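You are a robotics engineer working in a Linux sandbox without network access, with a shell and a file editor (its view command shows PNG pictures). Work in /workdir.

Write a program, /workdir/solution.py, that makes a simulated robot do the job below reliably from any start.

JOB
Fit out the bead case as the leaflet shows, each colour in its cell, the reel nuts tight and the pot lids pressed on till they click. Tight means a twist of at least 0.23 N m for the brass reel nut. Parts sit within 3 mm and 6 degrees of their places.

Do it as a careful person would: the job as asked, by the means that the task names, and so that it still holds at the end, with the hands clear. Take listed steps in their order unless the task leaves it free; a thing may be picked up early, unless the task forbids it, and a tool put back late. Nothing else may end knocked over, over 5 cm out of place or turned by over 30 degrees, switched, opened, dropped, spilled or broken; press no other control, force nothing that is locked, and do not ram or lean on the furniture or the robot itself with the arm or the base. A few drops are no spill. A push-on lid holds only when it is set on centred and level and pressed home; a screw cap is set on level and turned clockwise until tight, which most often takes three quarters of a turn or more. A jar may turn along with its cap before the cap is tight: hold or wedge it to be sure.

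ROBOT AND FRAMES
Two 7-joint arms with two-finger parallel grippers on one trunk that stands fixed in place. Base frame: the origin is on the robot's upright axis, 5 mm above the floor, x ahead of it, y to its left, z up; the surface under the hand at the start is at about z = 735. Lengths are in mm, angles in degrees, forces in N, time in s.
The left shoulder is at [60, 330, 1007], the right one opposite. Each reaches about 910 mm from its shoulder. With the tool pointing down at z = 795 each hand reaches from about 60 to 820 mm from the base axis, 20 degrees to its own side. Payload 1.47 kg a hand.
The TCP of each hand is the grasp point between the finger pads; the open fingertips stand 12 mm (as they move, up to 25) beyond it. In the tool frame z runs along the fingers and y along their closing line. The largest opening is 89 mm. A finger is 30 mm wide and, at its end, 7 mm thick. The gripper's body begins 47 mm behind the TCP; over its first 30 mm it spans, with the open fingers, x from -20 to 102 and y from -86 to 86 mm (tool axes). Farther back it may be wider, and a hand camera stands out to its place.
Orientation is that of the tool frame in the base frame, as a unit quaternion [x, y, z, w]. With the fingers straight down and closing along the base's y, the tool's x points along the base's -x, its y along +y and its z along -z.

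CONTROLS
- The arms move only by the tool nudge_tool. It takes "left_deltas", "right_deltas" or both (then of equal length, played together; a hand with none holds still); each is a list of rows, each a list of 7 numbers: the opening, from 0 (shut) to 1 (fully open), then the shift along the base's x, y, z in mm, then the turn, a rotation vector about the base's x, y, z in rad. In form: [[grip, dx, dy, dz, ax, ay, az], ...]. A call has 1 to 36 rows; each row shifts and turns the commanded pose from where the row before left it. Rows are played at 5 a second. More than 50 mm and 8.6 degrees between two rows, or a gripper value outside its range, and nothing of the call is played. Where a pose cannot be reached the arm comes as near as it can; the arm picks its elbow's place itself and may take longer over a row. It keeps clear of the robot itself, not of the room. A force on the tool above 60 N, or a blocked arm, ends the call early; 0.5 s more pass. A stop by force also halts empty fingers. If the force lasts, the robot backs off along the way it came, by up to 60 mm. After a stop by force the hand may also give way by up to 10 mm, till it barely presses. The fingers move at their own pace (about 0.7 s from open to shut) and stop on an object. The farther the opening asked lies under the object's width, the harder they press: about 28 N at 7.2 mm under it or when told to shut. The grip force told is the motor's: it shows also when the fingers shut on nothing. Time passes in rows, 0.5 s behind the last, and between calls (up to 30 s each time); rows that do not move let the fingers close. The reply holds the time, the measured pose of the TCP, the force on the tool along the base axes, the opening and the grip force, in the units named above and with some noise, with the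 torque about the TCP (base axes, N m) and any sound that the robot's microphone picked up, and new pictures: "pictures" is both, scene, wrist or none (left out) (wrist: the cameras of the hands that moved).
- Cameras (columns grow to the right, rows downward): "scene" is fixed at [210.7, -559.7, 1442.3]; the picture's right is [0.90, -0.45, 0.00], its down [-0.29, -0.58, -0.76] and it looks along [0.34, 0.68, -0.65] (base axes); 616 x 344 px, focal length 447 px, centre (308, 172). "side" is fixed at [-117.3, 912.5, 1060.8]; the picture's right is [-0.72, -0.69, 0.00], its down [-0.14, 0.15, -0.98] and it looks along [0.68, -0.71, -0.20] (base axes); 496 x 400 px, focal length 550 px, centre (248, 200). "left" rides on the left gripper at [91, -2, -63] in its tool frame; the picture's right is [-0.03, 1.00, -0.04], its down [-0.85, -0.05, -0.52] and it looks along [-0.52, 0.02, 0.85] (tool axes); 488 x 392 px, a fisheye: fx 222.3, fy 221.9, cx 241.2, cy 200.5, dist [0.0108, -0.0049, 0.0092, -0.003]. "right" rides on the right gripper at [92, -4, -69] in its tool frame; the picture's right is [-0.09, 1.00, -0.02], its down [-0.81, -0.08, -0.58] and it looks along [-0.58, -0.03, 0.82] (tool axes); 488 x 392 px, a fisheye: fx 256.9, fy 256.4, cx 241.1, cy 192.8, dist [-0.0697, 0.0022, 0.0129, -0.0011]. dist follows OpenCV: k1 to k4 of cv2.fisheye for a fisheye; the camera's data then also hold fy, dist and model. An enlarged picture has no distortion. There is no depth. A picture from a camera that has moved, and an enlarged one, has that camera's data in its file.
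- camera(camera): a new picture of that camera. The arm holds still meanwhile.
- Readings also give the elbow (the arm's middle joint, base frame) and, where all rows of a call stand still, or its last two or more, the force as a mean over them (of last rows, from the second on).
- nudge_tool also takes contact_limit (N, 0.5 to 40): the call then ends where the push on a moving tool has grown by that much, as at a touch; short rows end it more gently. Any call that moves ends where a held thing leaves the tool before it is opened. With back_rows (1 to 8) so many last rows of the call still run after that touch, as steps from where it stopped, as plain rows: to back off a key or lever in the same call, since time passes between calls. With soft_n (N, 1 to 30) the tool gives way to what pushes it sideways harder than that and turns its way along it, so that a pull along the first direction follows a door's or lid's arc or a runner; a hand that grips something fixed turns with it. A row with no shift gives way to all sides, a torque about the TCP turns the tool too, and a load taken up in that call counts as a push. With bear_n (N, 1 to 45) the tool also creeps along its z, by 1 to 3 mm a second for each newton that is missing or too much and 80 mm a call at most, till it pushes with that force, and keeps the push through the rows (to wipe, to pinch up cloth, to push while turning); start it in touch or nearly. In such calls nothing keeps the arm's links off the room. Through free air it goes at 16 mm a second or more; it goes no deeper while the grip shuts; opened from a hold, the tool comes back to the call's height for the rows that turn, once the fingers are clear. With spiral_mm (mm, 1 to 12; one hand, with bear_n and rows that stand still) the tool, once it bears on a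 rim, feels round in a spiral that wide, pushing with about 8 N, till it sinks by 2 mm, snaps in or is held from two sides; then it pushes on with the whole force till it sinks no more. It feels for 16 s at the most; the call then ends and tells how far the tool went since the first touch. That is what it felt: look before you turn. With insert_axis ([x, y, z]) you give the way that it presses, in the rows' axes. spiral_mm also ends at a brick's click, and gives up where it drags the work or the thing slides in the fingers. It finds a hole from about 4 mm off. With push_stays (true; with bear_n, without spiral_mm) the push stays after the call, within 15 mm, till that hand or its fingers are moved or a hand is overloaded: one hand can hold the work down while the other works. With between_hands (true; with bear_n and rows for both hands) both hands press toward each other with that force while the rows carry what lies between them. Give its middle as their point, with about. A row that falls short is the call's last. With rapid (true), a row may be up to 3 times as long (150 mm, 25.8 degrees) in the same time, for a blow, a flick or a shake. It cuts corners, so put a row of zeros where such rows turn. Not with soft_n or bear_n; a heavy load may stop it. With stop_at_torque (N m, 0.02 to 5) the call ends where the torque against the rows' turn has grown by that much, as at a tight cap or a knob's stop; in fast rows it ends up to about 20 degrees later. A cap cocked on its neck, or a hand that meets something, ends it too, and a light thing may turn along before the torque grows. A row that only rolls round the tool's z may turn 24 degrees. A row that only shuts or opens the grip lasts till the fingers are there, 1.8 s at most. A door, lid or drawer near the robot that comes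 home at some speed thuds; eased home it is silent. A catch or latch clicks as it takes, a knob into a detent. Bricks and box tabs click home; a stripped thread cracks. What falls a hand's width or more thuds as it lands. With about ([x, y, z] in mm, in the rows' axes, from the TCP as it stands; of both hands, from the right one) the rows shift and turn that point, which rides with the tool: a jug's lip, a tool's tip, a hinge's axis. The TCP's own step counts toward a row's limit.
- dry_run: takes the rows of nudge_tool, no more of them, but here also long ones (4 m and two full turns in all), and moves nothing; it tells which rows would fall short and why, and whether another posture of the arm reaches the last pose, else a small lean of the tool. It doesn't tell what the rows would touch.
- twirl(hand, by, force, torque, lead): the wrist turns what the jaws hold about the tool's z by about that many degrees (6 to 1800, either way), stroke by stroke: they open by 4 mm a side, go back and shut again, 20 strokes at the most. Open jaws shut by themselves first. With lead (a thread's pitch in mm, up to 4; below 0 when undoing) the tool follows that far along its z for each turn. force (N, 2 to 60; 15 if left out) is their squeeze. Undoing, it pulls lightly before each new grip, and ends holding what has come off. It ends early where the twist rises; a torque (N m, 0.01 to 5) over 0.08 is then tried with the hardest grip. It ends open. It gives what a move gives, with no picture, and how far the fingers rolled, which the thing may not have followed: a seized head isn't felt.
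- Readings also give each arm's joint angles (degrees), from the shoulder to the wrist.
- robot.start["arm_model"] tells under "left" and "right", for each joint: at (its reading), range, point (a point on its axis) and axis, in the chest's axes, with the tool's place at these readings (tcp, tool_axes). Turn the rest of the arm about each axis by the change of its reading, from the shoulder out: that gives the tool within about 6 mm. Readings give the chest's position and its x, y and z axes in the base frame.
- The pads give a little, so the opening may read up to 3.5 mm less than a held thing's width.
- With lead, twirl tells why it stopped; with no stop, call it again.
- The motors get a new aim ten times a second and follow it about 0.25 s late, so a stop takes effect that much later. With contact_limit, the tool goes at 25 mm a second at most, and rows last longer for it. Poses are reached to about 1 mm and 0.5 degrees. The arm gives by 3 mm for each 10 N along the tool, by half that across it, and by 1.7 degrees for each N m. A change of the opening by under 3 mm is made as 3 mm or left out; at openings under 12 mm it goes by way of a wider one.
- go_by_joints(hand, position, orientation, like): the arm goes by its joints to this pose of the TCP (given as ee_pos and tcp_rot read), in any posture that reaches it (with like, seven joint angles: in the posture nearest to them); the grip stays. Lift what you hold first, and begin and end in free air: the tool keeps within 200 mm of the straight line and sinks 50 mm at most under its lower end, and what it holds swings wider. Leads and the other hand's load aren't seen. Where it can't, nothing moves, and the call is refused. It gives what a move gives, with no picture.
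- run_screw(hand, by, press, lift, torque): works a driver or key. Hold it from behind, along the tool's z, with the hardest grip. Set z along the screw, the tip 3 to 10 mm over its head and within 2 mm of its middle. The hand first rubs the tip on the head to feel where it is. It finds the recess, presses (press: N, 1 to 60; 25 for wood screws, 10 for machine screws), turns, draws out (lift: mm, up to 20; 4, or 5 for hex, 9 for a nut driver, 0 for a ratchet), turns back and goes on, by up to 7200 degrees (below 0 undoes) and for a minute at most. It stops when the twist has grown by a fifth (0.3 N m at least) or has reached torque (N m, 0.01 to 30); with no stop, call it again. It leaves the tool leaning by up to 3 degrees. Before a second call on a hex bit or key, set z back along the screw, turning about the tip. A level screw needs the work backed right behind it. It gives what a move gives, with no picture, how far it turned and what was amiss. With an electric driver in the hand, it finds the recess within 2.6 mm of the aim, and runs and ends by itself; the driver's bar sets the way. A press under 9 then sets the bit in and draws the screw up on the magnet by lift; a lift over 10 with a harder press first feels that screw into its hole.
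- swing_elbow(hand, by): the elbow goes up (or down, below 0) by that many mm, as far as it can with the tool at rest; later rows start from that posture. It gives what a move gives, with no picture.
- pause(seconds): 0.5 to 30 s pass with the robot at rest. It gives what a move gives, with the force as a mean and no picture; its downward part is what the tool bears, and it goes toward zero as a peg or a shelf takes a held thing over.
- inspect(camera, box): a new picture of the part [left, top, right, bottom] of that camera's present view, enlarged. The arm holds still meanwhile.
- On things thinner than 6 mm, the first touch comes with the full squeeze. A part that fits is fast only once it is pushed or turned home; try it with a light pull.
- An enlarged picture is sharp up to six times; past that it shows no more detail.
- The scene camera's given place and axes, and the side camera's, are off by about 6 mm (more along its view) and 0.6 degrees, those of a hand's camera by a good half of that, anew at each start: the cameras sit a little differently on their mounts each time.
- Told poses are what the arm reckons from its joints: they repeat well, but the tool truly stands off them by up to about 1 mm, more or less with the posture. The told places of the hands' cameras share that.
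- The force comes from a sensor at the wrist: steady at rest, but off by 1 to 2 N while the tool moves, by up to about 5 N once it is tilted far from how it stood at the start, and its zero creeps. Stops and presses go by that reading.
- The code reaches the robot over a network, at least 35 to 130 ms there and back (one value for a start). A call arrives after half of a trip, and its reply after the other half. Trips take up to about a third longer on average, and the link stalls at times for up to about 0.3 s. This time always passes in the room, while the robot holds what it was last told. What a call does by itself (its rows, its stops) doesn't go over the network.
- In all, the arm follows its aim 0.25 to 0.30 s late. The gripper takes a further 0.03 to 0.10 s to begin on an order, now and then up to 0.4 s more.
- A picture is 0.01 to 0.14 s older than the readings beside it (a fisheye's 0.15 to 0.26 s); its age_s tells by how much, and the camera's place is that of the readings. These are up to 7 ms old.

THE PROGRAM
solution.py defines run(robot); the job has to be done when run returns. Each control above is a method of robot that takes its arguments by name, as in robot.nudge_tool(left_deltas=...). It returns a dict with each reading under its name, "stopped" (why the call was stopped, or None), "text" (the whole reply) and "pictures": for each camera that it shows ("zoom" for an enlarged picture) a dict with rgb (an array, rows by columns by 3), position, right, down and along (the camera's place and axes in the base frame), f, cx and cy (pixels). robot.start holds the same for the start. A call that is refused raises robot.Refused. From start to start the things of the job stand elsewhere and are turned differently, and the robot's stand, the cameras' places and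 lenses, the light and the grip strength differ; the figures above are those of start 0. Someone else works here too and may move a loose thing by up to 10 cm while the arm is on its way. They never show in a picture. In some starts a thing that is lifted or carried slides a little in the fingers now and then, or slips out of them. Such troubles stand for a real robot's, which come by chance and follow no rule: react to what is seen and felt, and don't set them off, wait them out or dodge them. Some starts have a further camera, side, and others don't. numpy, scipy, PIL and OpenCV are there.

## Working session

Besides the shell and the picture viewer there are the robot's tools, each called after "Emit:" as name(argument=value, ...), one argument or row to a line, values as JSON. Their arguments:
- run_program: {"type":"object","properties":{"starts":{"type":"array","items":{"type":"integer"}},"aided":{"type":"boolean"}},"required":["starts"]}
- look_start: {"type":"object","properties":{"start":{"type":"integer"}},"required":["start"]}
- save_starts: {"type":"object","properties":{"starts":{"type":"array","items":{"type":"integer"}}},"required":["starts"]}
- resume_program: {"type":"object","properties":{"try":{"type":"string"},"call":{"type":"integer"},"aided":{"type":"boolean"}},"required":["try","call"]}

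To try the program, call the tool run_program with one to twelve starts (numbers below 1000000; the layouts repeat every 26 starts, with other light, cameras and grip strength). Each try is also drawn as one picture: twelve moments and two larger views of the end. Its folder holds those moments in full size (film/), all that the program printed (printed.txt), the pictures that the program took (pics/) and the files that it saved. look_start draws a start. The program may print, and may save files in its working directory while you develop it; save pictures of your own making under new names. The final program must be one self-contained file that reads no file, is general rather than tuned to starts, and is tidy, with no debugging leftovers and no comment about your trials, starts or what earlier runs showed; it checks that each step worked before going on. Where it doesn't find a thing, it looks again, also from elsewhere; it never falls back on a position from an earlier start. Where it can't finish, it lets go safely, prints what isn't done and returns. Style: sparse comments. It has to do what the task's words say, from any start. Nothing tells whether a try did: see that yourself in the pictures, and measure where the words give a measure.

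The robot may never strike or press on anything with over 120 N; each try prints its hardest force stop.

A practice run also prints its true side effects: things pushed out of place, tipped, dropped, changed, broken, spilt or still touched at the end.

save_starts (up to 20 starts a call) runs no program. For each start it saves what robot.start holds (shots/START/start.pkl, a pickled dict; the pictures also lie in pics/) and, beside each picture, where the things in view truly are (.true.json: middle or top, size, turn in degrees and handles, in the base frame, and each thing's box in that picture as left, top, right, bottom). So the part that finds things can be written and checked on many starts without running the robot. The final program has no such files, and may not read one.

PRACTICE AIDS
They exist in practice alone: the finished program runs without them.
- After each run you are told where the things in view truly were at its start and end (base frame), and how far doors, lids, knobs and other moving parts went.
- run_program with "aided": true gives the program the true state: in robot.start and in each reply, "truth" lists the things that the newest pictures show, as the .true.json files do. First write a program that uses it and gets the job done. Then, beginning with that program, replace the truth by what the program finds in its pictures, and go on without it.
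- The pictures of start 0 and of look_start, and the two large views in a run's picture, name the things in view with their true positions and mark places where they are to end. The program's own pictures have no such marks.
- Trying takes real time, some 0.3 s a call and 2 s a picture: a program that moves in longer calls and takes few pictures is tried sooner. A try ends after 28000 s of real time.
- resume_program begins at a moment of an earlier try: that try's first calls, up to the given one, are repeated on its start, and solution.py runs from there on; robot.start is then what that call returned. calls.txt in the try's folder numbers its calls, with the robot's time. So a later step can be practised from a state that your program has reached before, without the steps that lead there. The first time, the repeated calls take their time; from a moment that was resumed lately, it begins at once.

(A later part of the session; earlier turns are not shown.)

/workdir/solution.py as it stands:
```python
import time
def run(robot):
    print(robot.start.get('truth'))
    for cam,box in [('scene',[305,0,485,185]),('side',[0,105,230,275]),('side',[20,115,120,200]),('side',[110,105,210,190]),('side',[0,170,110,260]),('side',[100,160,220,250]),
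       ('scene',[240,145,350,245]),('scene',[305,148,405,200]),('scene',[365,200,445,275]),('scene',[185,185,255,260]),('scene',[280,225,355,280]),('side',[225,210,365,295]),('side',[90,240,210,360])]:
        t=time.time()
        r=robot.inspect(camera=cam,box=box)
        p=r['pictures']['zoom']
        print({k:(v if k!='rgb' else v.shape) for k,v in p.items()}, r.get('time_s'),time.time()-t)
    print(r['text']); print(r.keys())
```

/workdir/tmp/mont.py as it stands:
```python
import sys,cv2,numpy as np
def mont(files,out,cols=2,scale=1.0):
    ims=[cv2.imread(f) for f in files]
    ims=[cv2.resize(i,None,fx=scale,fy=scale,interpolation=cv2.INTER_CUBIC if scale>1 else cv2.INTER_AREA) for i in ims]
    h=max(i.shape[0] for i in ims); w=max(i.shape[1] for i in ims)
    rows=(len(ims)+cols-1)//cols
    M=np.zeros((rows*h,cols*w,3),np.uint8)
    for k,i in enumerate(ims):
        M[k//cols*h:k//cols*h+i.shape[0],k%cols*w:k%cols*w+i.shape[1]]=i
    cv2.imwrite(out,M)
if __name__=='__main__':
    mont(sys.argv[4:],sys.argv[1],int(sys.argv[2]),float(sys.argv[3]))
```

View /workdir/tmp/a.png

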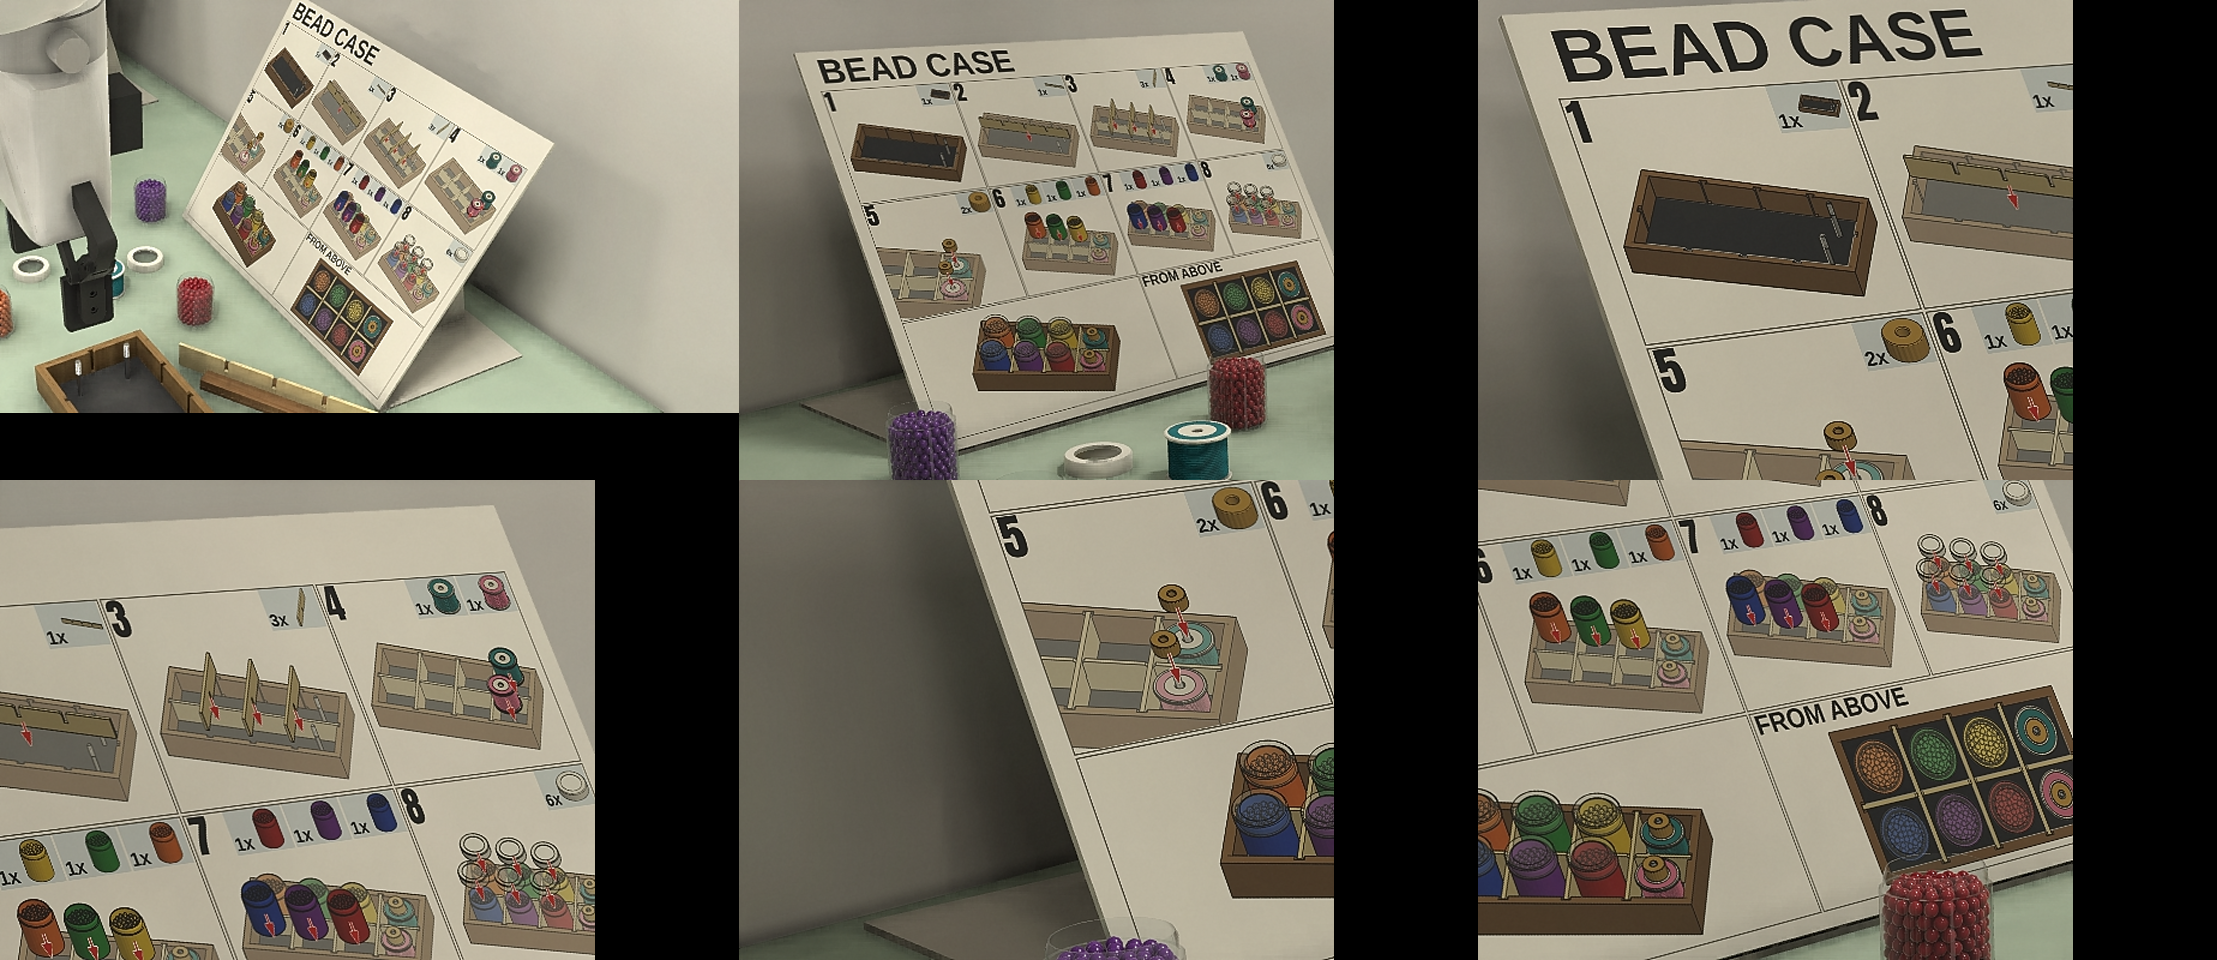

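View /workdir/tmp/b.png

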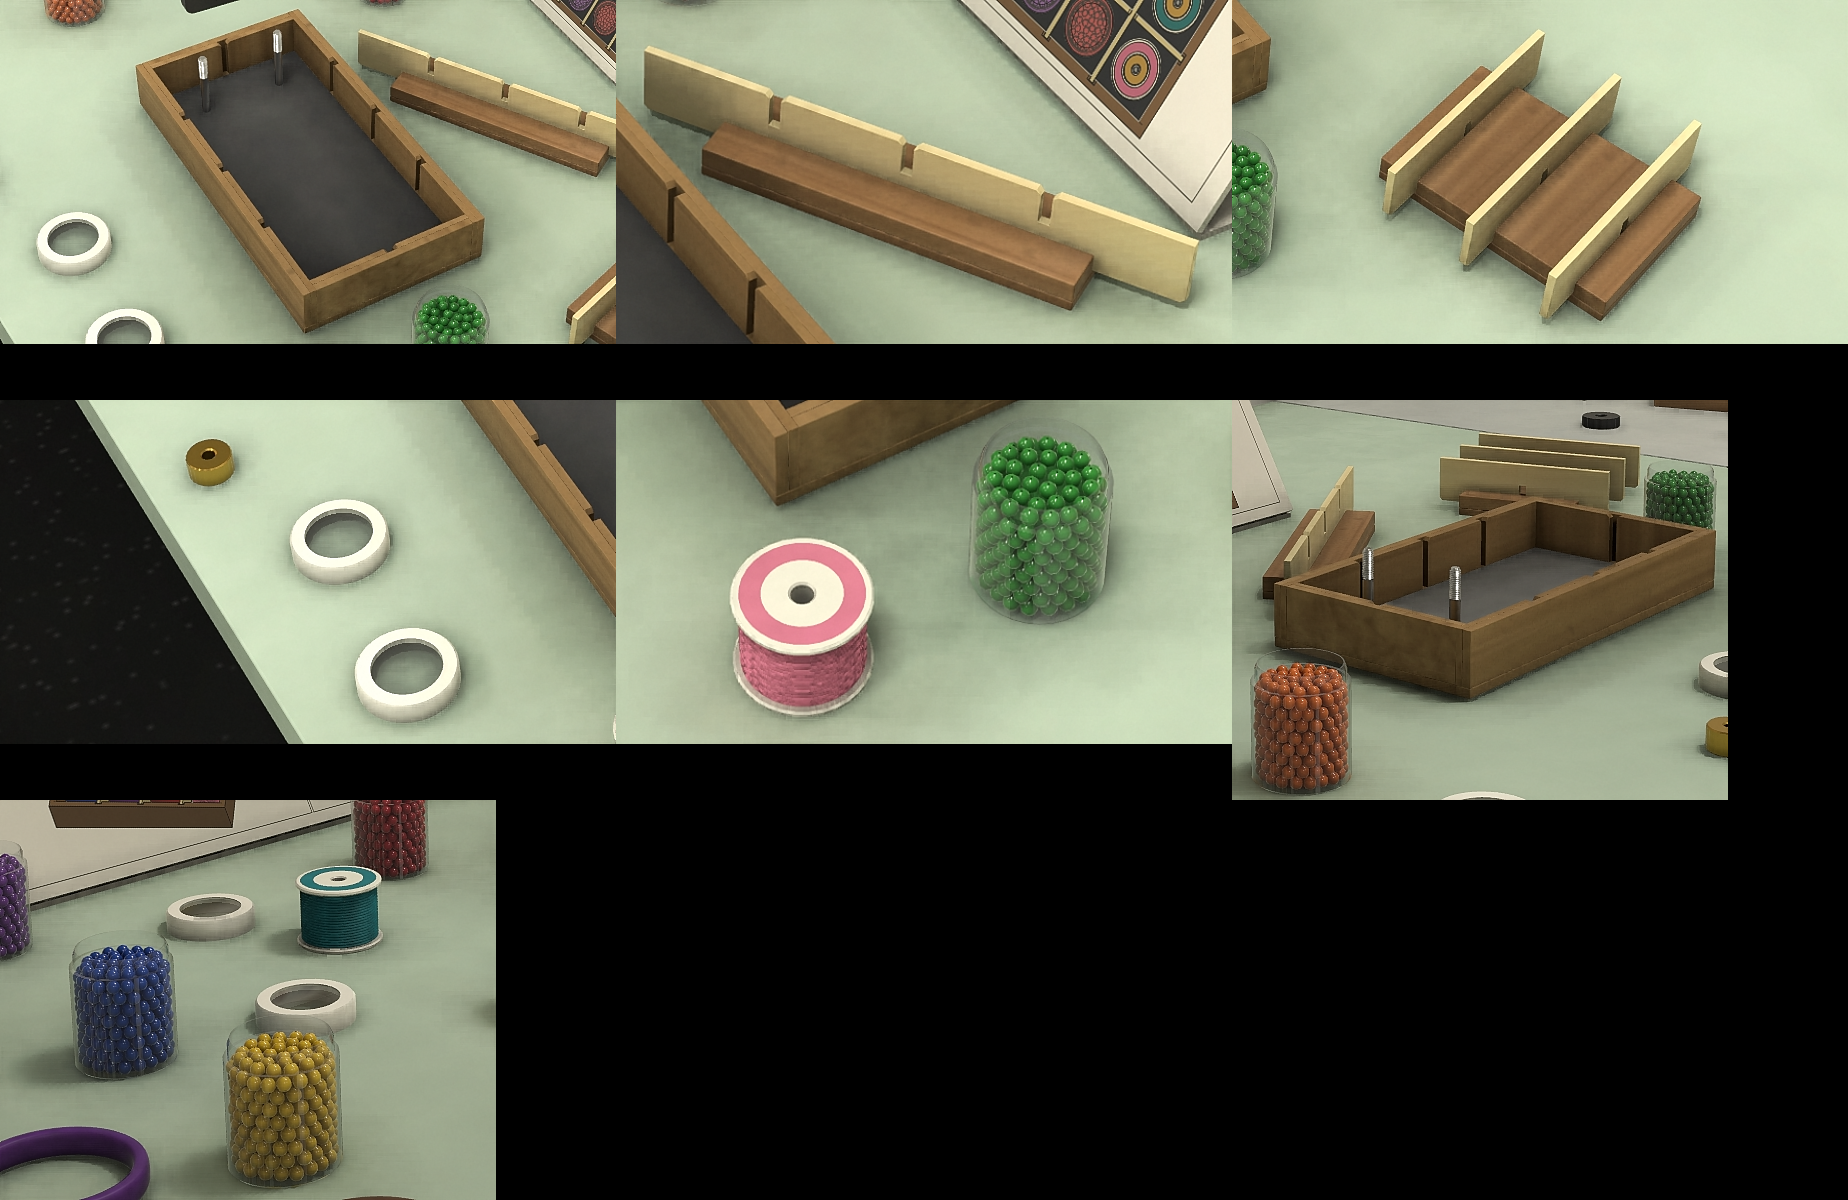

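```bash
cd /workdir; python3 - <<'E'
import json,pickle,glob,numpy as np
for s in range(12):
    T={}
    for c in ['scene','left','right','side']:
        try: d=json.load(open(f'shots/{s}/pics/000_{c}.true.json'))
        except: continue
        for t in d['things']: T[(t['name'],tuple(t['centre']))]=t
    L=np.array([60,330]);R=np.array([60,-330])
    o=[]
    for k,t in sorted(T.items()):
        c=np.array(t['centre'][:2]); dl=np.linalg.norm(c-L); dr=np.linalg.norm(c-R)
        if 'case' in k[0] or 'long' in k[0]: o.append(f"{k[0]} {t['centre']} {t['size']} yaw {t['yaw']} tilt {t['tilt']} {t['foot_top_z']} dl {dl:.0f} dr {dr:.0f}")
        elif min(dl,dr)>680 or t['tilt']: o.append(f"{k[0]} {t['centre']} yaw {t['yaw']} tilt {t['tilt']} {t['foot_top_z']} d {min(dl,dr):.0f}")
    print(s,len(T),[t['foot_top_z'] for k,t in T.items() if 'short' in k[0]]); print('   '+'\n   '.join(o))
E
python3 tmp/mont.py tmp/b.png 4 1 shots/{1,3,4,8}/pics/000_{left,right}.png
```

```text
0 16 [[740.0, 770.0], [740.0, 770.0], [740.0, 770.0]]
   long divider [662.0, 92.0, 755.0] [229.0, 4.0, 29.0] yaw -56.0 tilt 0 [740.0, 770.0] dl 647 dr 735
   oak bead case [513.0, 104.0, 762.0] [240.0, 127.0, 54.0] yaw 93.0 tilt 0 [735.0, 789.0] dl 506 dr 627
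1 16 [[748.0, 776.0], [748.0, 776.0], [748.0, 776.0]]
   long divider [720.0, 82.0, 757.0] [222.0, 4.0, 28.0] yaw -83.0 tilt 0 [743.0, 772.0] dl 705 dr 778
   oak bead case [568.0, 140.0, 769.0] [233.0, 123.0, 52.0] yaw -61.0 tilt 0 [743.0, 795.0] dl 542 dr 692
   short divider [753.0, -89.0, 762.0] yaw -151.0 tilt 0 [748.0, 776.0] d 734
   short divider [772.0, -123.0, 762.0] yaw -151.0 tilt 0 [748.0, 776.0] d 741
   short divider [791.0, -158.0, 762.0] yaw -151.0 tilt 0 [748.0, 776.0] d 751
2 16 [[752.0, 783.0], [752.0, 783.0], [752.0, 783.0]]
   long divider [635.0, 82.0, 767.0] [243.0, 4.0, 31.0] yaw -79.0 tilt 0 [752.0, 783.0] dl 626 dr 707
   oak bead case [508.0, 30.0, 775.0] [254.0, 134.0, 57.0] yaw -81.0 tilt 0 [747.0, 803.0] dl 539 dr 575
   pink cord reel [737.0, -79.0, 764.0] yaw -53.0 tilt 0 [746.0, 782.0] d 722
   red bead pot [727.0, 68.0, 774.0] yaw 100.0 tilt 0 [746.0, 802.0] d 717
3 16 [[738.0, 768.0], [738.0, 768.0], [738.0, 768.0]]
   blue bead pot [709.0, 60.0, 760.0] yaw -139.0 tilt 0 [733.0, 787.0] d 703
   green bead pot [733.0, -26.0, 760.0] yaw 135.0 tilt 0 [733.0, 787.0] d 738
   long divider [666.0, -218.0, 748.0] [237.0, 4.0, 30.0] yaw -105.0 tilt 0 [733.0, 763.0] dl 817 dr 616
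   oak bead case [527.0, -192.0, 760.0] [248.0, 131.0, 55.0] yaw -118.0 tilt 0 [733.0, 788.0] dl 700 dr 487
4 16 [[738.0, 769.0], [738.0, 769.0], [738.0, 769.0]]
   long divider [693.0, 56.0, 753.0] [249.0, 4.0, 32.0] yaw -91.0 tilt 0 [738.0, 769.0] dl 690 dr 741
   oak bead case [501.0, -44.0, 761.0] [260.0, 137.0, 58.0] yaw -100.0 tilt 0 [732.0, 790.0] dl 578 dr 526
   purple bead pot [748.0, 165.0, 761.0] yaw 68.0 tilt 0 [732.0, 789.0] d 708
   teal cord reel [759.0, -79.0, 750.0] yaw -65.0 tilt 0 [732.0, 768.0] d 743
   white pot lid [726.0, -192.0, 738.0] yaw -171.0 tilt 0 [732.0, 744.0] d 680
   yellow bead pot [759.0, 80.0, 761.0] yaw -61.0 tilt 0 [732.0, 789.0] d 742
5 16 [[748.0, 777.0], [748.0, 777.0], [748.0, 777.0]]
   green bead pot [789.0, 3.0, 770.0] yaw -170.0 tilt 0 [744.0, 796.0] d 799
   long divider [711.0, -81.0, 763.0] [226.0, 4.0, 29.0] yaw -93.0 tilt 0 [748.0, 777.0] dl 770 dr 697
   oak bead case [600.0, -57.0, 770.0] [237.0, 125.0, 53.0] yaw -99.0 tilt 0 [744.0, 797.0] dl 664 dr 605
6 16 [[741.0, 773.0], [741.0, 773.0], [736.0, 767.0]]
   blue bead pot [848.0, 122.0, 764.0] yaw -9.0 tilt 0 [736.0, 793.0] d 815
   long divider [733.0, -55.0, 757.0] [248.0, 4.0, 32.0] yaw -113.0 tilt 0 [741.0, 773.0] dl 775 dr 727
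   oak bead case [581.0, -71.0, 765.0] [259.0, 137.0, 58.0] yaw -120.0 tilt 0 [736.0, 794.0] dl 657 dr 582
   pink cord reel [745.0, 220.0, 754.0] yaw -50.0 tilt 0 [736.0, 772.0] d 694
   red bead pot [741.0, -208.0, 764.0] yaw 53.0 tilt 0 [736.0, 793.0] d 692
7 16 [[739.0, 768.0], [739.0, 768.0], [739.0, 768.0]]
   blue bead pot [819.0, 214.0, 760.0] yaw -106.0 tilt 0 [734.0, 786.0] d 768
   green bead pot [784.0, 149.0, 760.0] yaw -35.0 tilt 0 [734.0, 786.0] d 746
   long divider [754.0, -4.0, 753.0] [227.0, 4.0, 29.0] yaw -93.0 tilt 0 [739.0, 768.0] dl 770 dr 767
   oak bead case [611.0, -85.0, 761.0] [237.0, 125.0, 53.0] yaw -104.0 tilt 0 [734.0, 787.0] dl 690 dr 603
   pink cord reel [725.0, 153.0, 751.0] yaw 95.0 tilt 0 [734.0, 767.0] d 688
   short divider [759.0, -249.0, 753.0] yaw 173.0 tilt 0 [739.0, 768.0] d 704
   short divider [764.0, -209.0, 753.0] yaw 173.0 tilt 0 [739.0, 768.0] d 714
   short divider [769.0, -169.0, 753.0] yaw 173.0 tilt 0 [739.0, 768.0] d 727
8 16 [[735.0, 764.0], [735.0, 764.0], [735.0, 764.0]]
   long divider [777.0, -35.0, 750.0] [223.0, 4.0, 28.0] yaw -104.0 tilt 0 [735.0, 764.0] dl 805 dr 775
   oak bead case [651.0, 4.0, 757.0] [234.0, 123.0, 52.0] yaw -89.0 tilt 0 [731.0, 783.0] dl 675 dr 679
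   purple bead pot [840.0, -73.0, 756.0] yaw 42.0 tilt 0 [731.0, 782.0] d 821
   red bead pot [747.0, -381.0, 756.0] yaw 14.0 tilt 0 [731.0, 782.0] d 689
   short divider [732.0, -181.0, 750.0] yaw 173.0 tilt 0 [735.0, 764.0] d 688
   white pot lid [869.0, 406.0, 736.0] yaw -31.0 tilt 0 [731.0, 741.0] d 813
   white pot lid [875.0, 155.0, 736.0] yaw -147.0 tilt 0 [731.0, 741.0] d 834
9 16 [[747.0, 779.0], [747.0, 779.0], [747.0, 779.0]]
   long divider [670.0, -46.0, 763.0] [248.0, 4.0, 32.0] yaw -80.0 tilt 0 [747.0, 779.0] dl 717 dr 673
   oak bead case [523.0, -18.0, 771.0] [259.0, 137.0, 58.0] yaw -101.0 tilt 0 [742.0, 800.0] dl 579 dr 558
   pink cord reel [753.0, 303.0, 760.0] yaw 19.0 tilt 0 [742.0, 778.0] d 694
10 16 [[745.0, 774.0], [745.0, 774.0], [745.0, 774.0]]
   long divider [727.0, 201.0, 759.0] [228.0, 4.0, 29.0] yaw -82.0 tilt 0 [745.0, 774.0] dl 679 dr 853
   oak bead case [602.0, 157.0, 767.0] [239.0, 126.0, 53.0] yaw -96.0 tilt 0 [740.0, 793.0] dl 569 dr 729
   orange bead pot [806.0, 267.0, 766.0] yaw -142.0 tilt 0 [740.0, 792.0] d 749
   purple bead pot [742.0, 406.0, 766.0] yaw 107.0 tilt 0 [740.0, 792.0] d 686
   red bead pot [868.0, -91.0, 766.0] yaw -138.0 tilt 0 [740.0, 792.0] d 843
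   short divider [706.0, -35.0, 759.0] yaw 152.0 tilt 0 [745.0, 774.0] d 710
   white pot lid [724.0, 541.0, 745.0] yaw -143.0 tilt 0 [740.0, 750.0] d 697
11 16 [[755.0, 783.0], [755.0, 783.0], [755.0, 783.0]]
   long divider [683.0, 107.0, 769.0] [226.0, 4.0, 29.0] yaw -69.0 tilt 0 [755.0, 783.0] dl 662 dr 761
   oak bead case [527.0, 81.0, 776.0] [236.0, 125.0, 53.0] yaw -99.0 tilt 0 [750.0, 803.0] dl 529 dr 622
   short divider [690.0, -71.0, 769.0] yaw -173.0 tilt 0 [755.0, 783.0] d 681
```

View /workdir/tmp/b.png

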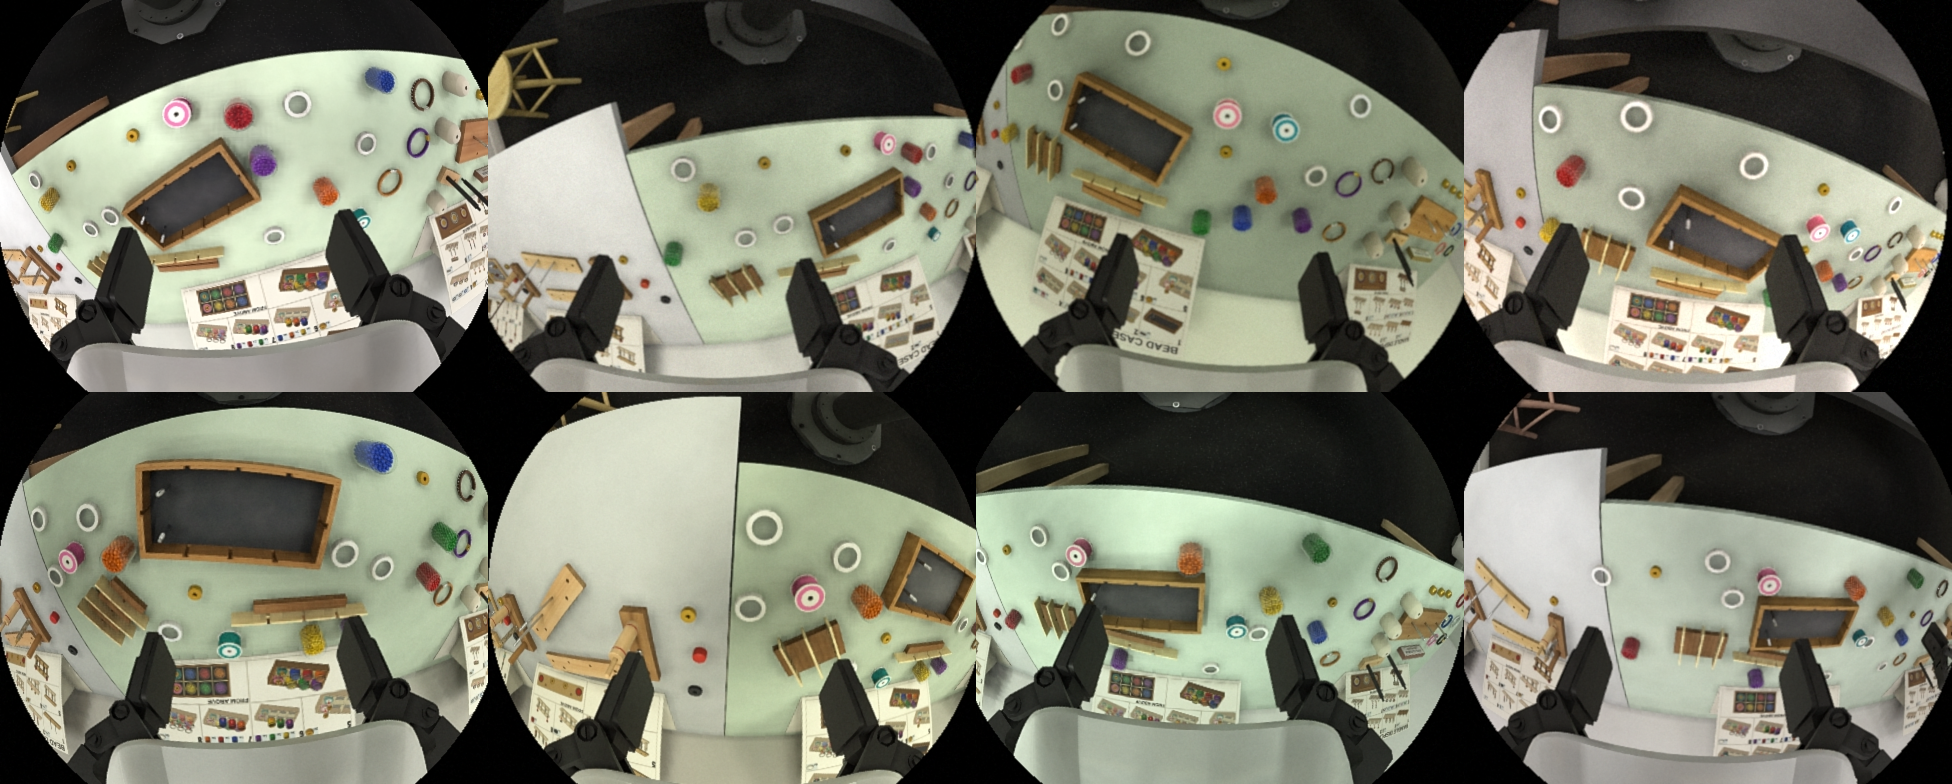

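Emit:
save_starts(
  starts=[26,27,52,53],
)

```text
shots/26: start.pkl, pics/000_scene.true.json, pics/000_right.true.json, pics/000_left.true.json, pics/000_side.true.json
shots/27: start.pkl, pics/000_scene.true.json, pics/000_right.true.json, pics/000_left.true.json, pics/000_side.true.json
shots/52: start.pkl, pics/000_scene.true.json, pics/000_right.true.json, pics/000_left.true.json, pics/000_side.true.json
shots/53: start.pkl, pics/000_scene.true.json, pics/000_right.true.json, pics/000_left.true.json, pics/000_side.true.json
```

```bash
cd /workdir; cat > tmp/tr.py <<'E'
import json,pickle,glob,numpy as np,sys
def truth(s):
    T={}
    for c in ['scene','left','right','side']:
        try: d=json.load(open(f'/workdir/shots/{s}/pics/000_{c}.true.json'))
        except: continue
        for t in d['things']: T[(t['name'],tuple(t['centre']))]=t
    return [t for k,t in sorted(T.items())]
if __name__=='__main__':
  for s in sys.argv[1:]:
    st=pickle.load(open(f'/workdir/shots/{s}/start.pkl','rb'))
    print(s,list(st['pictures']),st['chest position'],'; '.join(f"{t['name'][:6]} {[int(v) for v in t['centre']]} {int(t['size'][0])} {int(t['yaw'])}" for t in truth(s)))
E
python3 tmp/tr.py 0 26 52 1 27 53
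python3 - <<'E'
import pickle,numpy as np
from scipy.spatial.transform import Rotation as Ro
np.set_printoptions(precision=3,suppress=True,linewidth=200)
for s in list(range(12))+[26,27]:
    st=pickle.load(open(f'/workdir/shots/{s}/start.pkl','rb'))
    for h in ['left','right']:
        p=st['pictures'][h];R=Ro.from_quat(st[h+'_tcp_rot']).as_matrix()
        print(s,h[0],(R.T@(p['position']-st[h+'_ee_pos'])).round(1),R.T@p['right'],R.T@p['along'],p['f'],p['cx'],p['cy'],p['dist'],p['rgb'].shape[:2], st['chest position'][2])
E
python3 -c "import cv2,scipy,numpy,sys;print(cv2.__version__,scipy.__version__,numpy.__version__,sys.version)"; pip list 2>/dev/null | head -50
```

```text
0 ['scene', 'right', 'left', 'side'] [0.2, -0.0, 1007.0] blue b [537, 514, 762] 44 -178; green  [520, -80, 762] 44 6; long d [662, 92, 755] 229 -56; oak be [513, 104, 762] 240 93; orange [438, 343, 762] 44 -26; pink c [438, -78, 752] 44 13; purple [706, 487, 762] 44 -169; red be [655, 261, 762] 44 -27; short  [644, -83, 755] 116 -160; short  [658, -121, 755] 116 -160; short  [672, -160, 755] 116 -160; teal c [585, 356, 752] 44 -131; white  [338, 338, 741] 46 -37; white  [516, 432, 741] 46 85; white  [652, 389, 741] 46 96; yellow [409, 526, 762] 44 175
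26 ['scene', 'right', 'left', 'side'] [0.1, -0.1, 1007.0] blue b [537, 514, 762] 44 -178; green  [520, -80, 762] 44 6; long d [662, 92, 755] 229 -56; oak be [513, 104, 762] 240 93; orange [438, 343, 762] 44 -26; pink c [438, -78, 752] 44 13; purple [706, 487, 762] 44 -169; red be [655, 261, 762] 44 -27; short  [644, -83, 755] 116 -160; short  [658, -121, 755] 116 -160; short  [672, -160, 755] 116 -160; teal c [585, 356, 752] 44 -131; white  [338, 338, 741] 46 -37; white  [516, 432, 741] 46 85; white  [652, 389, 741] 46 96; yellow [409, 526, 762] 44 175
52 ['scene', 'right', 'left', 'side'] [0.0, -0.0, 1007.1] blue b [537, 514, 762] 44 -178; green  [520, -80, 762] 44 6; long d [662, 92, 755] 229 -56; oak be [513, 104, 762] 240 93; orange [438, 343, 762] 44 -26; pink c [438, -78, 752] 44 13; purple [706, 487, 762] 44 -169; red be [655, 261, 762] 44 -27; short  [644, -83, 755] 116 -160; short  [658, -121, 755] 116 -160; short  [672, -160, 755] 116 -160; teal c [585, 356, 752] 44 -131; white  [338, 338, 741] 46 -37; white  [516, 432, 741] 46 85; white  [652, 389, 741] 46 96; yellow [409, 526, 762] 44 175
1 ['scene', 'right', 'left', 'side'] [-0.0, -0.1, 1007.0] blue b [351, 475, 769] 43 -70; green  [664, -264, 769] 43 -49; long d [720, 82, 757] 222 -83; oak be [568, 140, 769] 233 -61; orange [567, 393, 769] 43 -130; pink c [405, 152, 759] 43 -152; purple [496, 275, 769] 43 77; red be [416, 241, 769] 43 94; short  [753, -89, 762] 113 -151; short  [772, -123, 762] 113 -151; short  [791, -158, 762] 113 -151; teal c [653, 496, 759] 43 158; white  [408, 334, 748] 44 121; white  [478, 473, 748] 44 -66; white  [682, 302, 748] 44 -133; yellow [529, -189, 769] 43 21
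27 ['scene', 'right', 'left', 'side'] [-0.1, 0.0, 1007.1] blue b [351, 475, 769] 43 -70; green  [664, -264, 769] 43 -49; long d [720, 82, 757] 222 -83; oak be [568, 140, 769] 233 -61; orange [567, 393, 769] 43 -130; pink c [405, 152, 759] 43 -152; purple [496, 275, 769] 43 77; red be [416, 241, 769] 43 94; short  [753, -89, 762] 113 -151; short  [772, -123, 762] 113 -151; short  [791, -158, 762] 113 -151; teal c [653, 496, 759] 43 158; white  [408, 334, 748] 44 121; white  [478, 473, 748] 44 -66; white  [682, 302, 748] 44 -133; yellow [529, -189, 769] 43 21
53 ['scene', 'right', 'left', 'side'] [-0.0, 0.1, 1007.0] blue b [351, 475, 769] 43 -70; green  [664, -264, 769] 43 -49; long d [720, 82, 757] 222 -83; oak be [568, 140, 769] 233 -61; orange [567, 393, 769] 43 -130; pink c [405, 152, 759] 43 -152; purple [496, 275, 769] 43 77; red be [416, 241, 769] 43 94; short  [753, -89, 762] 113 -151; short  [772, -123, 762] 113 -151; short  [791, -158, 762] 113 -151; teal c [653, 496, 759] 43 158; white  [408, 334, 748] 44 121; white  [478, 473, 748] 44 -66; white  [682, 302, 748] 44 -133; yellow [529, -189, 769] 43 21
0 l [ 92.1  -2.1 -64.4] [-0.03   0.999 -0.038] [-0.525  0.016  0.851] 222.3 241.2 200.5 [ 0.011 -0.005  0.009 -0.003] (392, 488) 1007.0
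0 r [ 93.3  -3.5 -68.9] [-0.086  0.996 -0.024] [-0.577 -0.03   0.816] 256.9 241.1 192.8 [-0.07   0.002  0.013 -0.001] (392, 488) 1007.0
1 l [ 86.2  -0.6 -67.6] [-0.031  0.995 -0.091] [-0.576  0.057  0.816] 242.6 249.7 196.4 [-0.075  0.006  0.011 -0.002] (392, 488) 1007.0
1 r [ 89.7   3.3 -65.1] [ 0.024  1.    -0.008] [-0.467  0.018  0.884] 235.3 231.0 196.2 [-0.047  0.019  0.011 -0.003] (392, 488) 1007.0
2 l [ 91.   -2.9 -66.3] [-0.11   0.994 -0.005] [-0.499 -0.051  0.865] 241.8 244.5 193.0 [-0.066  0.003  0.01  -0.002] (392, 488) 1007.1
2 r [ 89.4   3.2 -63.4] [-0.013  0.998  0.068] [-0.533 -0.064  0.844] 244.3 245.8 194.4 [-0.014 -0.001  0.01  -0.002] (392, 488) 1007.1
3 l [ 96.4  -5.4 -69.2] [0.1   0.995 0.024] [-0.58   0.038  0.814] 247.5 250.8 191.7 [-0.08   0.012  0.007 -0.003] (392, 488) 1007.1
3 r [ 85.1   4.5 -63. ] [0.061 0.998 0.003] [-0.553  0.031  0.833] 234.9 230.5 193.4 [-0.046 -0.002  0.011 -0.001] (392, 488) 1007.1
4 l [ 88.7  -3.2 -67.6] [-0.067  0.996 -0.051] [-0.589  0.002  0.808] 250.0 250.7 196.4 [-0.083 -0.004  0.013 -0.003] (392, 488) 1007.0
4 r [ 91.   -4.4 -67.5] [0.042 0.999 0.006] [-0.485  0.015  0.874] 230.9 248.1 200.5 [-0.04  -0.006  0.013 -0.002] (392, 488) 1007.0
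5 l [ 89.7  -1.5 -70.5] [0.037 0.998 0.06 ] [-0.585 -0.027  0.81 ] 231.0 239.6 207.8 [-0.057  0.006  0.011 -0.002] (392, 488) 1007.1
5 r [ 86.9  -2.1 -62.3] [-0.112  0.994 -0.007] [-0.543 -0.056  0.838] 228.1 248.3 185.3 [-0.015 -0.005  0.011 -0.003] (392, 488) 1007.1
6 l [ 92.8   1.4 -64.1] [-0.061  0.998  0.005] [-0.531 -0.037  0.847] 246.4 250.2 190.3 [-0.043  0.012  0.013 -0.002] (392, 488) 1007.0
6 r [ 85.7  -1.9 -62.5] [ 0.118  0.993 -0.002] [-0.532  0.065  0.844] 252.0 233.0 198.5 [-0.042  0.006  0.009 -0.002] (392, 488) 1007.0
7 l [ 92.4   6.2 -65.3] [ 0.03   0.999 -0.025] [-0.456  0.036  0.89 ] 224.9 247.4 189.3 [-0.012 -0.012  0.011 -0.001] (392, 488) 1007.1
7 r [ 87.5  -3.5 -65. ] [-0.05   0.998  0.05 ] [-0.474 -0.067  0.878] 231.0 244.9 198.2 [-0.056  0.02   0.012 -0.002] (392, 488) 1007.1
8 l [ 87.2   6.1 -68. ] [ 0.078  0.997 -0.016] [-0.581  0.058  0.812] 238.1 230.7 191.5 [-0.048  0.01   0.011 -0.003] (392, 488) 1007.0
8 r [ 90.9   1.7 -68.2] [0.05  0.999 0.016] [-0.524  0.013  0.851] 253.1 242.8 187.4 [-0.085  0.004  0.008 -0.002] (392, 488) 1007.0
9 l [ 91.9   1.6 -68.7] [0.045 0.994 0.101] [-0.566 -0.058  0.822] 235.0 243.3 205.0 [-0.026 -0.005  0.011 -0.003] (392, 488) 1007.0
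9 r [ 89.4   0.2 -63.9] [0.044 0.993 0.109] [-0.543 -0.068  0.837] 238.6 247.6 194.3 [-0.045 -0.003  0.006 -0.002] (392, 488) 1007.0
10 l [ 94.2   3.3 -70.7] [-0.046  0.996 -0.072] [-0.473  0.042  0.88 ] 248.1 252.8 194.4 [-0.047 -0.008  0.01  -0.002] (392, 488) 1007.0
10 r [ 95.2  -5.9 -67.8] [ 0.082  0.997 -0.006] [-0.546  0.05   0.836] 253.1 249.7 194.4 [-0.048  0.011  0.011 -0.002] (392, 488) 1007.0
11 l [ 86.7   4.1 -67.9] [-0.075  0.996 -0.046] [-0.549 -0.002  0.836] 237.6 246.0 185.2 [-0.073  0.006  0.01  -0.002] (392, 488) 1007.1
11 r [ 92.8  -5.1 -62.9] [ 0.007  0.999 -0.048] [-0.577  0.043  0.816] 228.8 238.3 195.2 [-0.041  0.003  0.012 -0.001] (392, 488) 1007.1
26 l [ 92.8  -0.6 -69.8] [0.035 0.999 0.038] [-0.447 -0.019  0.894] 231.9 249.6 204.8 [-0.033  0.     0.011 -0.002] (392, 488) 1007.0
26 r [ 93.2  -5.  -64. ] [-0.051  0.998 -0.04 ] [-0.446  0.013  0.895] 240.4 251.7 196.3 [-0.07   0.008  0.009 -0.002] (392, 488) 1007.0
27 l [ 95.4   3.8 -70.5] [ 0.072  0.997 -0.02 ] [-0.451  0.051  0.891] 248.0 240.3 199.7 [-0.063 -0.     0.01  -0.002] (392, 488) 1007.1
27 r [ 95.5  -5.9 -68.1] [0.017 0.999 0.045] [-0.471 -0.032  0.881] 239.2 242.7 198.3 [-0.055 -0.002  0.01  -0.002] (392, 488) 1007.1
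4.12.0 1.16.1 2.3.5 3.13.15 (main, Aug  5 2026, 12:25:43) [GCC 15.3.0]
```

```bash
cd /workdir; mkdir -p dev; cat > dev/x0.py <<'E'
import time, pickle
import numpy as np, cv2
from scipy.spatial.transform import Rotation as Rot
np.set_printoptions(precision=2, suppress=True, linewidth=200)
def rz(d): return Rot.from_euler('z', d, degrees=True).as_matrix()
def down(yaw, lean=0):
    return rz(yaw) @ Rot.from_euler('y', -lean, degrees=True).as_matrix() @ np.diag([-1., 1, -1])
LOG=[]
class H:
    def __init__(s, robot, name):
        s.robot, s.name = robot, name
        s.read(robot.start); s.grip = s.opening/88.8 if robot.start[name+'_grip_force']<1 else 0.
        s.grip=min(1,s.grip)
    def read(s, r):
        n = s.name; s.r=r
        s.p = np.array(r[n+'_ee_pos'], float); s.R = Rot.from_quat(r[n+'_tcp_rot']).as_matrix()
        s.f = np.array(r[n+'_ft_force']); s.t = np.array(r[n+'_wrist_torque']); s.opening = r[n+'_opening']; s.q = np.array(r[n+'_joint angles'])
        return r
    def show(s, tag=''):
        r=s.r; known=('ee_pos','tcp_rot','ft_force','wrist_torque','opening','grip_force','joint angles','elbow','chest','time_s')
        extra=[l for l in r['text'].split('\n') if not any(l.split(':')[0].endswith(k) or l.startswith('chest') for k in known)]
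        e=Rot.from_matrix(s.R@np.diag([-1.,1,-1])).as_euler('ZYX',degrees=True)
        print(tag, 't',r.get('time_s'), s.p, e, 'F', s.f, 'T', s.t, 'o', s.opening, r[s.name+'_grip_force'], 'q', s.q.round().astype(int), r['stopped'], extra)
    def rows(s, rows, **k):
        return s.read(s.robot.nudge_tool(**{s.name+'_deltas': [[float(v) for v in r] for r in rows]}, **k))
    def go(s, p, R=None, grip=None, step=45, spin=0, hold=0, **k):
        if grip is not None: s.grip = grip
        R = s.R if R is None else R
        d = np.array(p, float) - s.p
        R0=s.R; w = Rot.from_matrix(R @ (rz(spin)@R0).T).as_rotvec()
        n = int(max(1, np.ceil(np.linalg.norm(d)/step), np.ceil((np.degrees(np.linalg.norm(w))+abs(spin))/8)))
        Rs=[Rot.from_rotvec(w*i/n).as_matrix()@rz(spin*i/n)@R0 for i in range(n+1)]
        rows = [[s.grip, *(d/n), *Rot.from_matrix(Rs[i+1]@Rs[i].T).as_rotvec()] for i in range(n)]+[[s.grip,0,0,0,0,0,0]]*hold
        for i in range(0, len(rows), 36):
            r = s.rows(rows[i:i+36], **k)
            if r['stopped']: break
        return r
    def by(s,d,**k): return s.go(s.p+np.array(d,float),**k)
    def jaws(s,mm):
        s.grip=float(np.clip(mm/88.8,0,1)); return s.rows([[s.grip,0,0,0,0,0,0]])
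    def gbj(s,p,R,like=None):
        k={} if like is None else dict(like=[float(v) for v in like])
        return s.read(s.robot.go_by_joints(hand=s.name,position=[float(v) for v in p],orientation=[float(v) for v in Rot.from_matrix(R).as_quat()],**k))
    def fish(s,P):
        c=s.robot.start['pictures'].get(s.name) if not hasattr(s,'c0') else None
        if not hasattr(s,'c0'):
            s.c0=s.robot.camera(camera=s.name)['pictures'][s.name]; c=s.c0
            s.ct=s.R.T@(c['position']-s.p); s.cR=s.R.T@np.array([c['right'],c['down'],c['along']]).T
        c=s.c0; v=(s.R@s.cR).T@(np.array(P)-s.p-s.R@s.ct)
        r=np.hypot(v[0],v[1]); th=np.arctan2(r,v[2]); k=c['dist']; td=th*(1+k[0]*th**2+k[1]*th**4+k[2]*th**6+k[3]*th**8)
        return np.array([c['cx']+c['f']*td*v[0]/r, c['cy']+c['fy']*td*v[1]/r]), np.linalg.norm(v)
    def zoom(s,P,rad,tag=''):
        u,d=s.fish(P); h=s.c0['f']*np.arctan(rad/d)
        box=[u[0]-h*1.245,u[1]-h,u[0]+h*1.245,u[1]+h]
        box=[int(np.clip(round(v),0,m)) for v,m in zip(box,[488,392,488,392])]
        r=s.robot.inspect(camera=s.name,box=box)
        LOG.append(dict(tag=tag,hand=s.name,p=s.p,R=s.R,q=s.q,o=s.opening,box=box,pic=r['pictures']['zoom'],truth=r.get('truth')))
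        return r
    def shot(s,tag=''):
        r=s.robot.camera(camera=s.name)
        LOG.append(dict(tag=tag,hand=s.name,p=s.p,R=s.R,q=s.q,o=s.opening,pic=r['pictures'][s.name],truth=r.get('truth')))
        return r
def fixed(robot,cam,P,rad,tag='',_c={}):
    if cam not in _c: _c[cam]=robot.camera(camera=cam)['pictures'][cam]
    c=_c[cam]; v=np.array([c['right'],c['down'],c['along']])@(np.array(P)-c['position'])
    u=np.array([c['cx'],c['cy']])+c['f']*v[:2]/v[2]; h=c['f']*rad/v[2]; Hh,W=c['rgb'].shape[:2]
    box=[int(np.clip(round(v),0,m)) for v,m in zip([u[0]-h,u[1]-h,u[0]+h,u[1]+h],[W,Hh,W,Hh])]
    r=robot.inspect(camera=cam,box=box); LOG.append(dict(tag=tag,hand=cam,pic=r['pictures']['zoom'],truth=r.get('truth'))); return r
def run(robot):
    try: main(robot)
    finally: pickle.dump(LOG,open('log.pkl','wb'))
E
cat > dev/e1.py <<'E'
def main(robot):
    R=H(robot,'right'); L=H(robot,'left')
    C=np.array([513,104,770.])
    t=time.time()
    for yaw,z,spin in [(0,900,0),(0,840,0),(-90,900,-90),(-180,900,-90),(-180,840,0),(-270,900,-90)]:
        R.go(np.r_[C[:2],z],down(yaw),spin=spin); R.show(f'{yaw} {time.time()-t:.1f}')
        R.shot(); r=R.zoom(C,130,'case')
        print({k:v for k,v in r['pictures']['zoom'].items() if k!='rgb'},LOG[-1]['box'],r['text'])
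    R.go([513,104,900],down(0),spin=270); R.show()
    print(robot.dry_run(right_deltas=[[1,0,0,0,0,0,1.5]])['text'])
    print(robot.dry_run(right_deltas=[[1,50,0,0,0,0,0]]*8))
    R.go([400,-60,850],down(0)); R.show()
    R.shot()
    r=R.zoom([438,-78,760],40,'reel'); print(r['truth'])
    r=R.zoom([520,-80,765],45,'pot')
    R.go([330,130,830],down(0)); R.show()
    r=R.shot(); print(r['truth'])
    for o in (60,40,20,0):
        R.jaws(o); R.show(); R.zoom(R.p+[0,0,-15],50,'fingers')
    print(time.time()-t)
E
cat dev/x0.py dev/e1.py > solution.py
```

```text
(no output)
```

Emit:
run_program(
  starts=[0],
  aided=true,
)

```text
start 0: the program ran to its end; ended at 34 s after 36 calls; force stops 0; side effects: none; picture: runs/004_start0/film.png
truly, at the start (base frame, mm): oak bead case middle [513.0, 104.0, 762.0], turned 93.0 degrees; long divider middle [662.0, 92.0, 755.0], turned -56.0 degrees; short divider middle [644.0, -83.0, 755.0], turned -160.0 degrees; short divider middle [658.0, -121.0, 755.0], turned -160.0 degrees; short divider middle [672.0, -160.0, 755.0], turned -160.0 degrees; orange bead pot middle [438.0, 343.0, 762.0], turned -26.0 degrees; green bead pot middle [520.0, -80.0, 762.0], turned 6.0 degrees; yellow bead pot middle [409.0, 526.0, 762.0], turned 175.0 degrees; blue bead pot middle [537.0, 514.0, 762.0], turned -178.0 degrees; purple bead pot middle [706.0, 487.0, 762.0], turned -169.0 degrees; red bead pot middle [655.0, 261.0, 762.0], turned -27.0 degrees; pink cord reel middle [438.0, -78.0, 752.0], turned 13.0 degrees; teal cord reel middle [585.0, 356.0, 752.0], turned -131.0 degrees; white pot lid middle [652.0, 389.0, 741.0], turned 96.0 degrees; white pot lid middle [338.0, 338.0, 741.0], turned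 -37.0 degrees; white pot lid middle [516.0, 432.0, 741.0], turned 85.0 degrees
truly, at the end (base frame, mm): oak bead case middle [513.0, 104.0, 762.0], turned 93.0 degrees; long divider middle [662.0, 92.0, 755.0], turned -56.0 degrees; short divider middle [644.0, -83.0, 755.0], turned -160.0 degrees; short divider middle [658.0, -121.0, 755.0], turned -160.0 degrees; short divider middle [672.0, -160.0, 755.0], turned -160.0 degrees; orange bead pot middle [438.0, 343.0, 762.0], turned -26.0 degrees; green bead pot middle [520.0, -80.0, 762.0], turned 6.0 degrees; yellow bead pot middle [409.0, 526.0, 762.0], turned 175.0 degrees; blue bead pot middle [537.0, 514.0, 762.0], turned -178.0 degrees; purple bead pot middle [706.0, 487.0, 762.0], turned -169.0 degrees; red bead pot middle [655.0, 261.0, 762.0], turned -27.0 degrees; pink cord reel middle [438.0, -78.0, 752.0], turned 13.0 degrees; teal cord reel middle [585.0, 356.0, 752.0], turned -131.0 degrees; white pot lid middle [652.0, 389.0, 741.0], turned 96.0 degrees; white pot lid middle [338.0, 338.0, 741.0], turned -37.0 degrees; white pot lid middle [516.0, 432.0, 741.0], turned 85.0 degrees
': [735.0, 788.0]}, {'name': 'yellow bead pot', 'centre': [409.0, 526.0, 762.0], 'size': [44.0, 44.0, 53.0], 'yaw': 175.0, 'tilt': 0, 'foot_top_z': [735.0, 788.0]}, {'name': 'blue bead pot', 'centre': [537.0, 514.0, 762.0], 'size': [44.0, 44.0, 53.0], 'yaw': -178.0, 'tilt': 0, 'foot_top_z': [735.0, 788.0]}, {'name': 'purple bead pot', 'centre': [706.0, 487.0, 762.0], 'size': [44.0, 44.0, 53.0], 'yaw': -169.0, 'tilt': 0, 'foot_top_z': [735.0, 788.0]}, {'name': 'red bead pot', 'centre': [655.0, 261.0, 762.0], 'size': [44.0, 44.0, 53.0], 'yaw': -27.0, 'tilt': 0, 'foot_top_z': [735.0, 788.0]}, {'name': 'pink cord reel',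 'centre': [438.0, -78.0, 752.0], 'size': [44.0, 44.0, 33.0], 'yaw': 13.0, 'tilt': 0, 'foot_top_z': [735.0, 769.0]}, {'name': 'teal cord reel', 'centre': [585.0, 356.0, 752.0], 'size': [44.0, 44.0, 33.0], 'yaw': -131.0, 'tilt': 0, 'foot_top_z': [735.0, 769.0]}, {'name': 'white pot lid', 'centre': [652.0, 389.0, 741.0], 'size': [46.0, 46.0, 11.0], 'yaw': 96.0, 'tilt': 0, 'foot_top_z': [735.0, 746.0]}, {'name': 'white pot lid', 'centre': [338.0, 338.0, 741.0], 'size': [46.0, 46.0, 11.0], 'yaw': -37.0, 'tilt': 0, 'foot_top_z': [735.0, 746.0]}, {'name': 'white pot lid', 'centre': [516.0, 432.0, 741.0], 'size': [46.0, 46.0, 11.0], 'yaw': 85.0, 'tilt': 0, 'foot_top_z': [735.0, 746.0]}]
 t 30.4 [330.7 129.8 829.7] [-0.    0.11 -0.11] F [ 0.3  0.4 -0.3] T [-0.05  0.03  0.01] o 60.1 0.0 q [  50   22   10  112   -5   46 -117] None ['left_mean force: [0.12, -0.11, 0.11]', 'right_mean force: [0.13, 0.25, -0.2]', "right joints allow a turn about the tool's z of: [330.0, -90.0]"]
 t 31.6 [330.7 129.7 829.6] [-0.    0.23 -0.11] F [ 0.2  0.1 -0.1] T [-0.01  0.01  0.  ] o 39.9 0.0 q [  50   22   10  112   -5   46 -117] None ['left_mean force: [0.11, -0.09, 0.12]', 'right_mean force: [0.17, 0.19, -0.15]', "right joints allow a turn about the tool's z of: [330.0, -90.0]"]
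 t 32.8 [330.7 129.7 829.6] [-0.    0.23 -0.11] F [ 0.2  0.2 -0.1] T [-0.03  0.03  0.  ] o 19.9 0.1 q [  50   22   10  112   -5   46 -117] None ['left_mean force: [0.12, -0.06, 0.15]', 'right_mean force: [0.17, 0.18, -0.15]', "right joints allow a turn about the tool's z of: [330.0, -90.0]"]
 t 33.9 [330.7 129.7 829.6] [-0.    0.23 -0.11] F [ 0.1  0.3 -0.2] T [-0.04  0.01  0.  ] o 0.0 22.9 q [  50   22   10  112   -5   46 -117] None ['left_mean force: [0.1, -0.08, 0.17]', 'right_mean force: [0.16, 0.19, -0.15]', "right joints allow a turn about the tool's z of: [330.0, -90.0]"]
28.22097945213318
```

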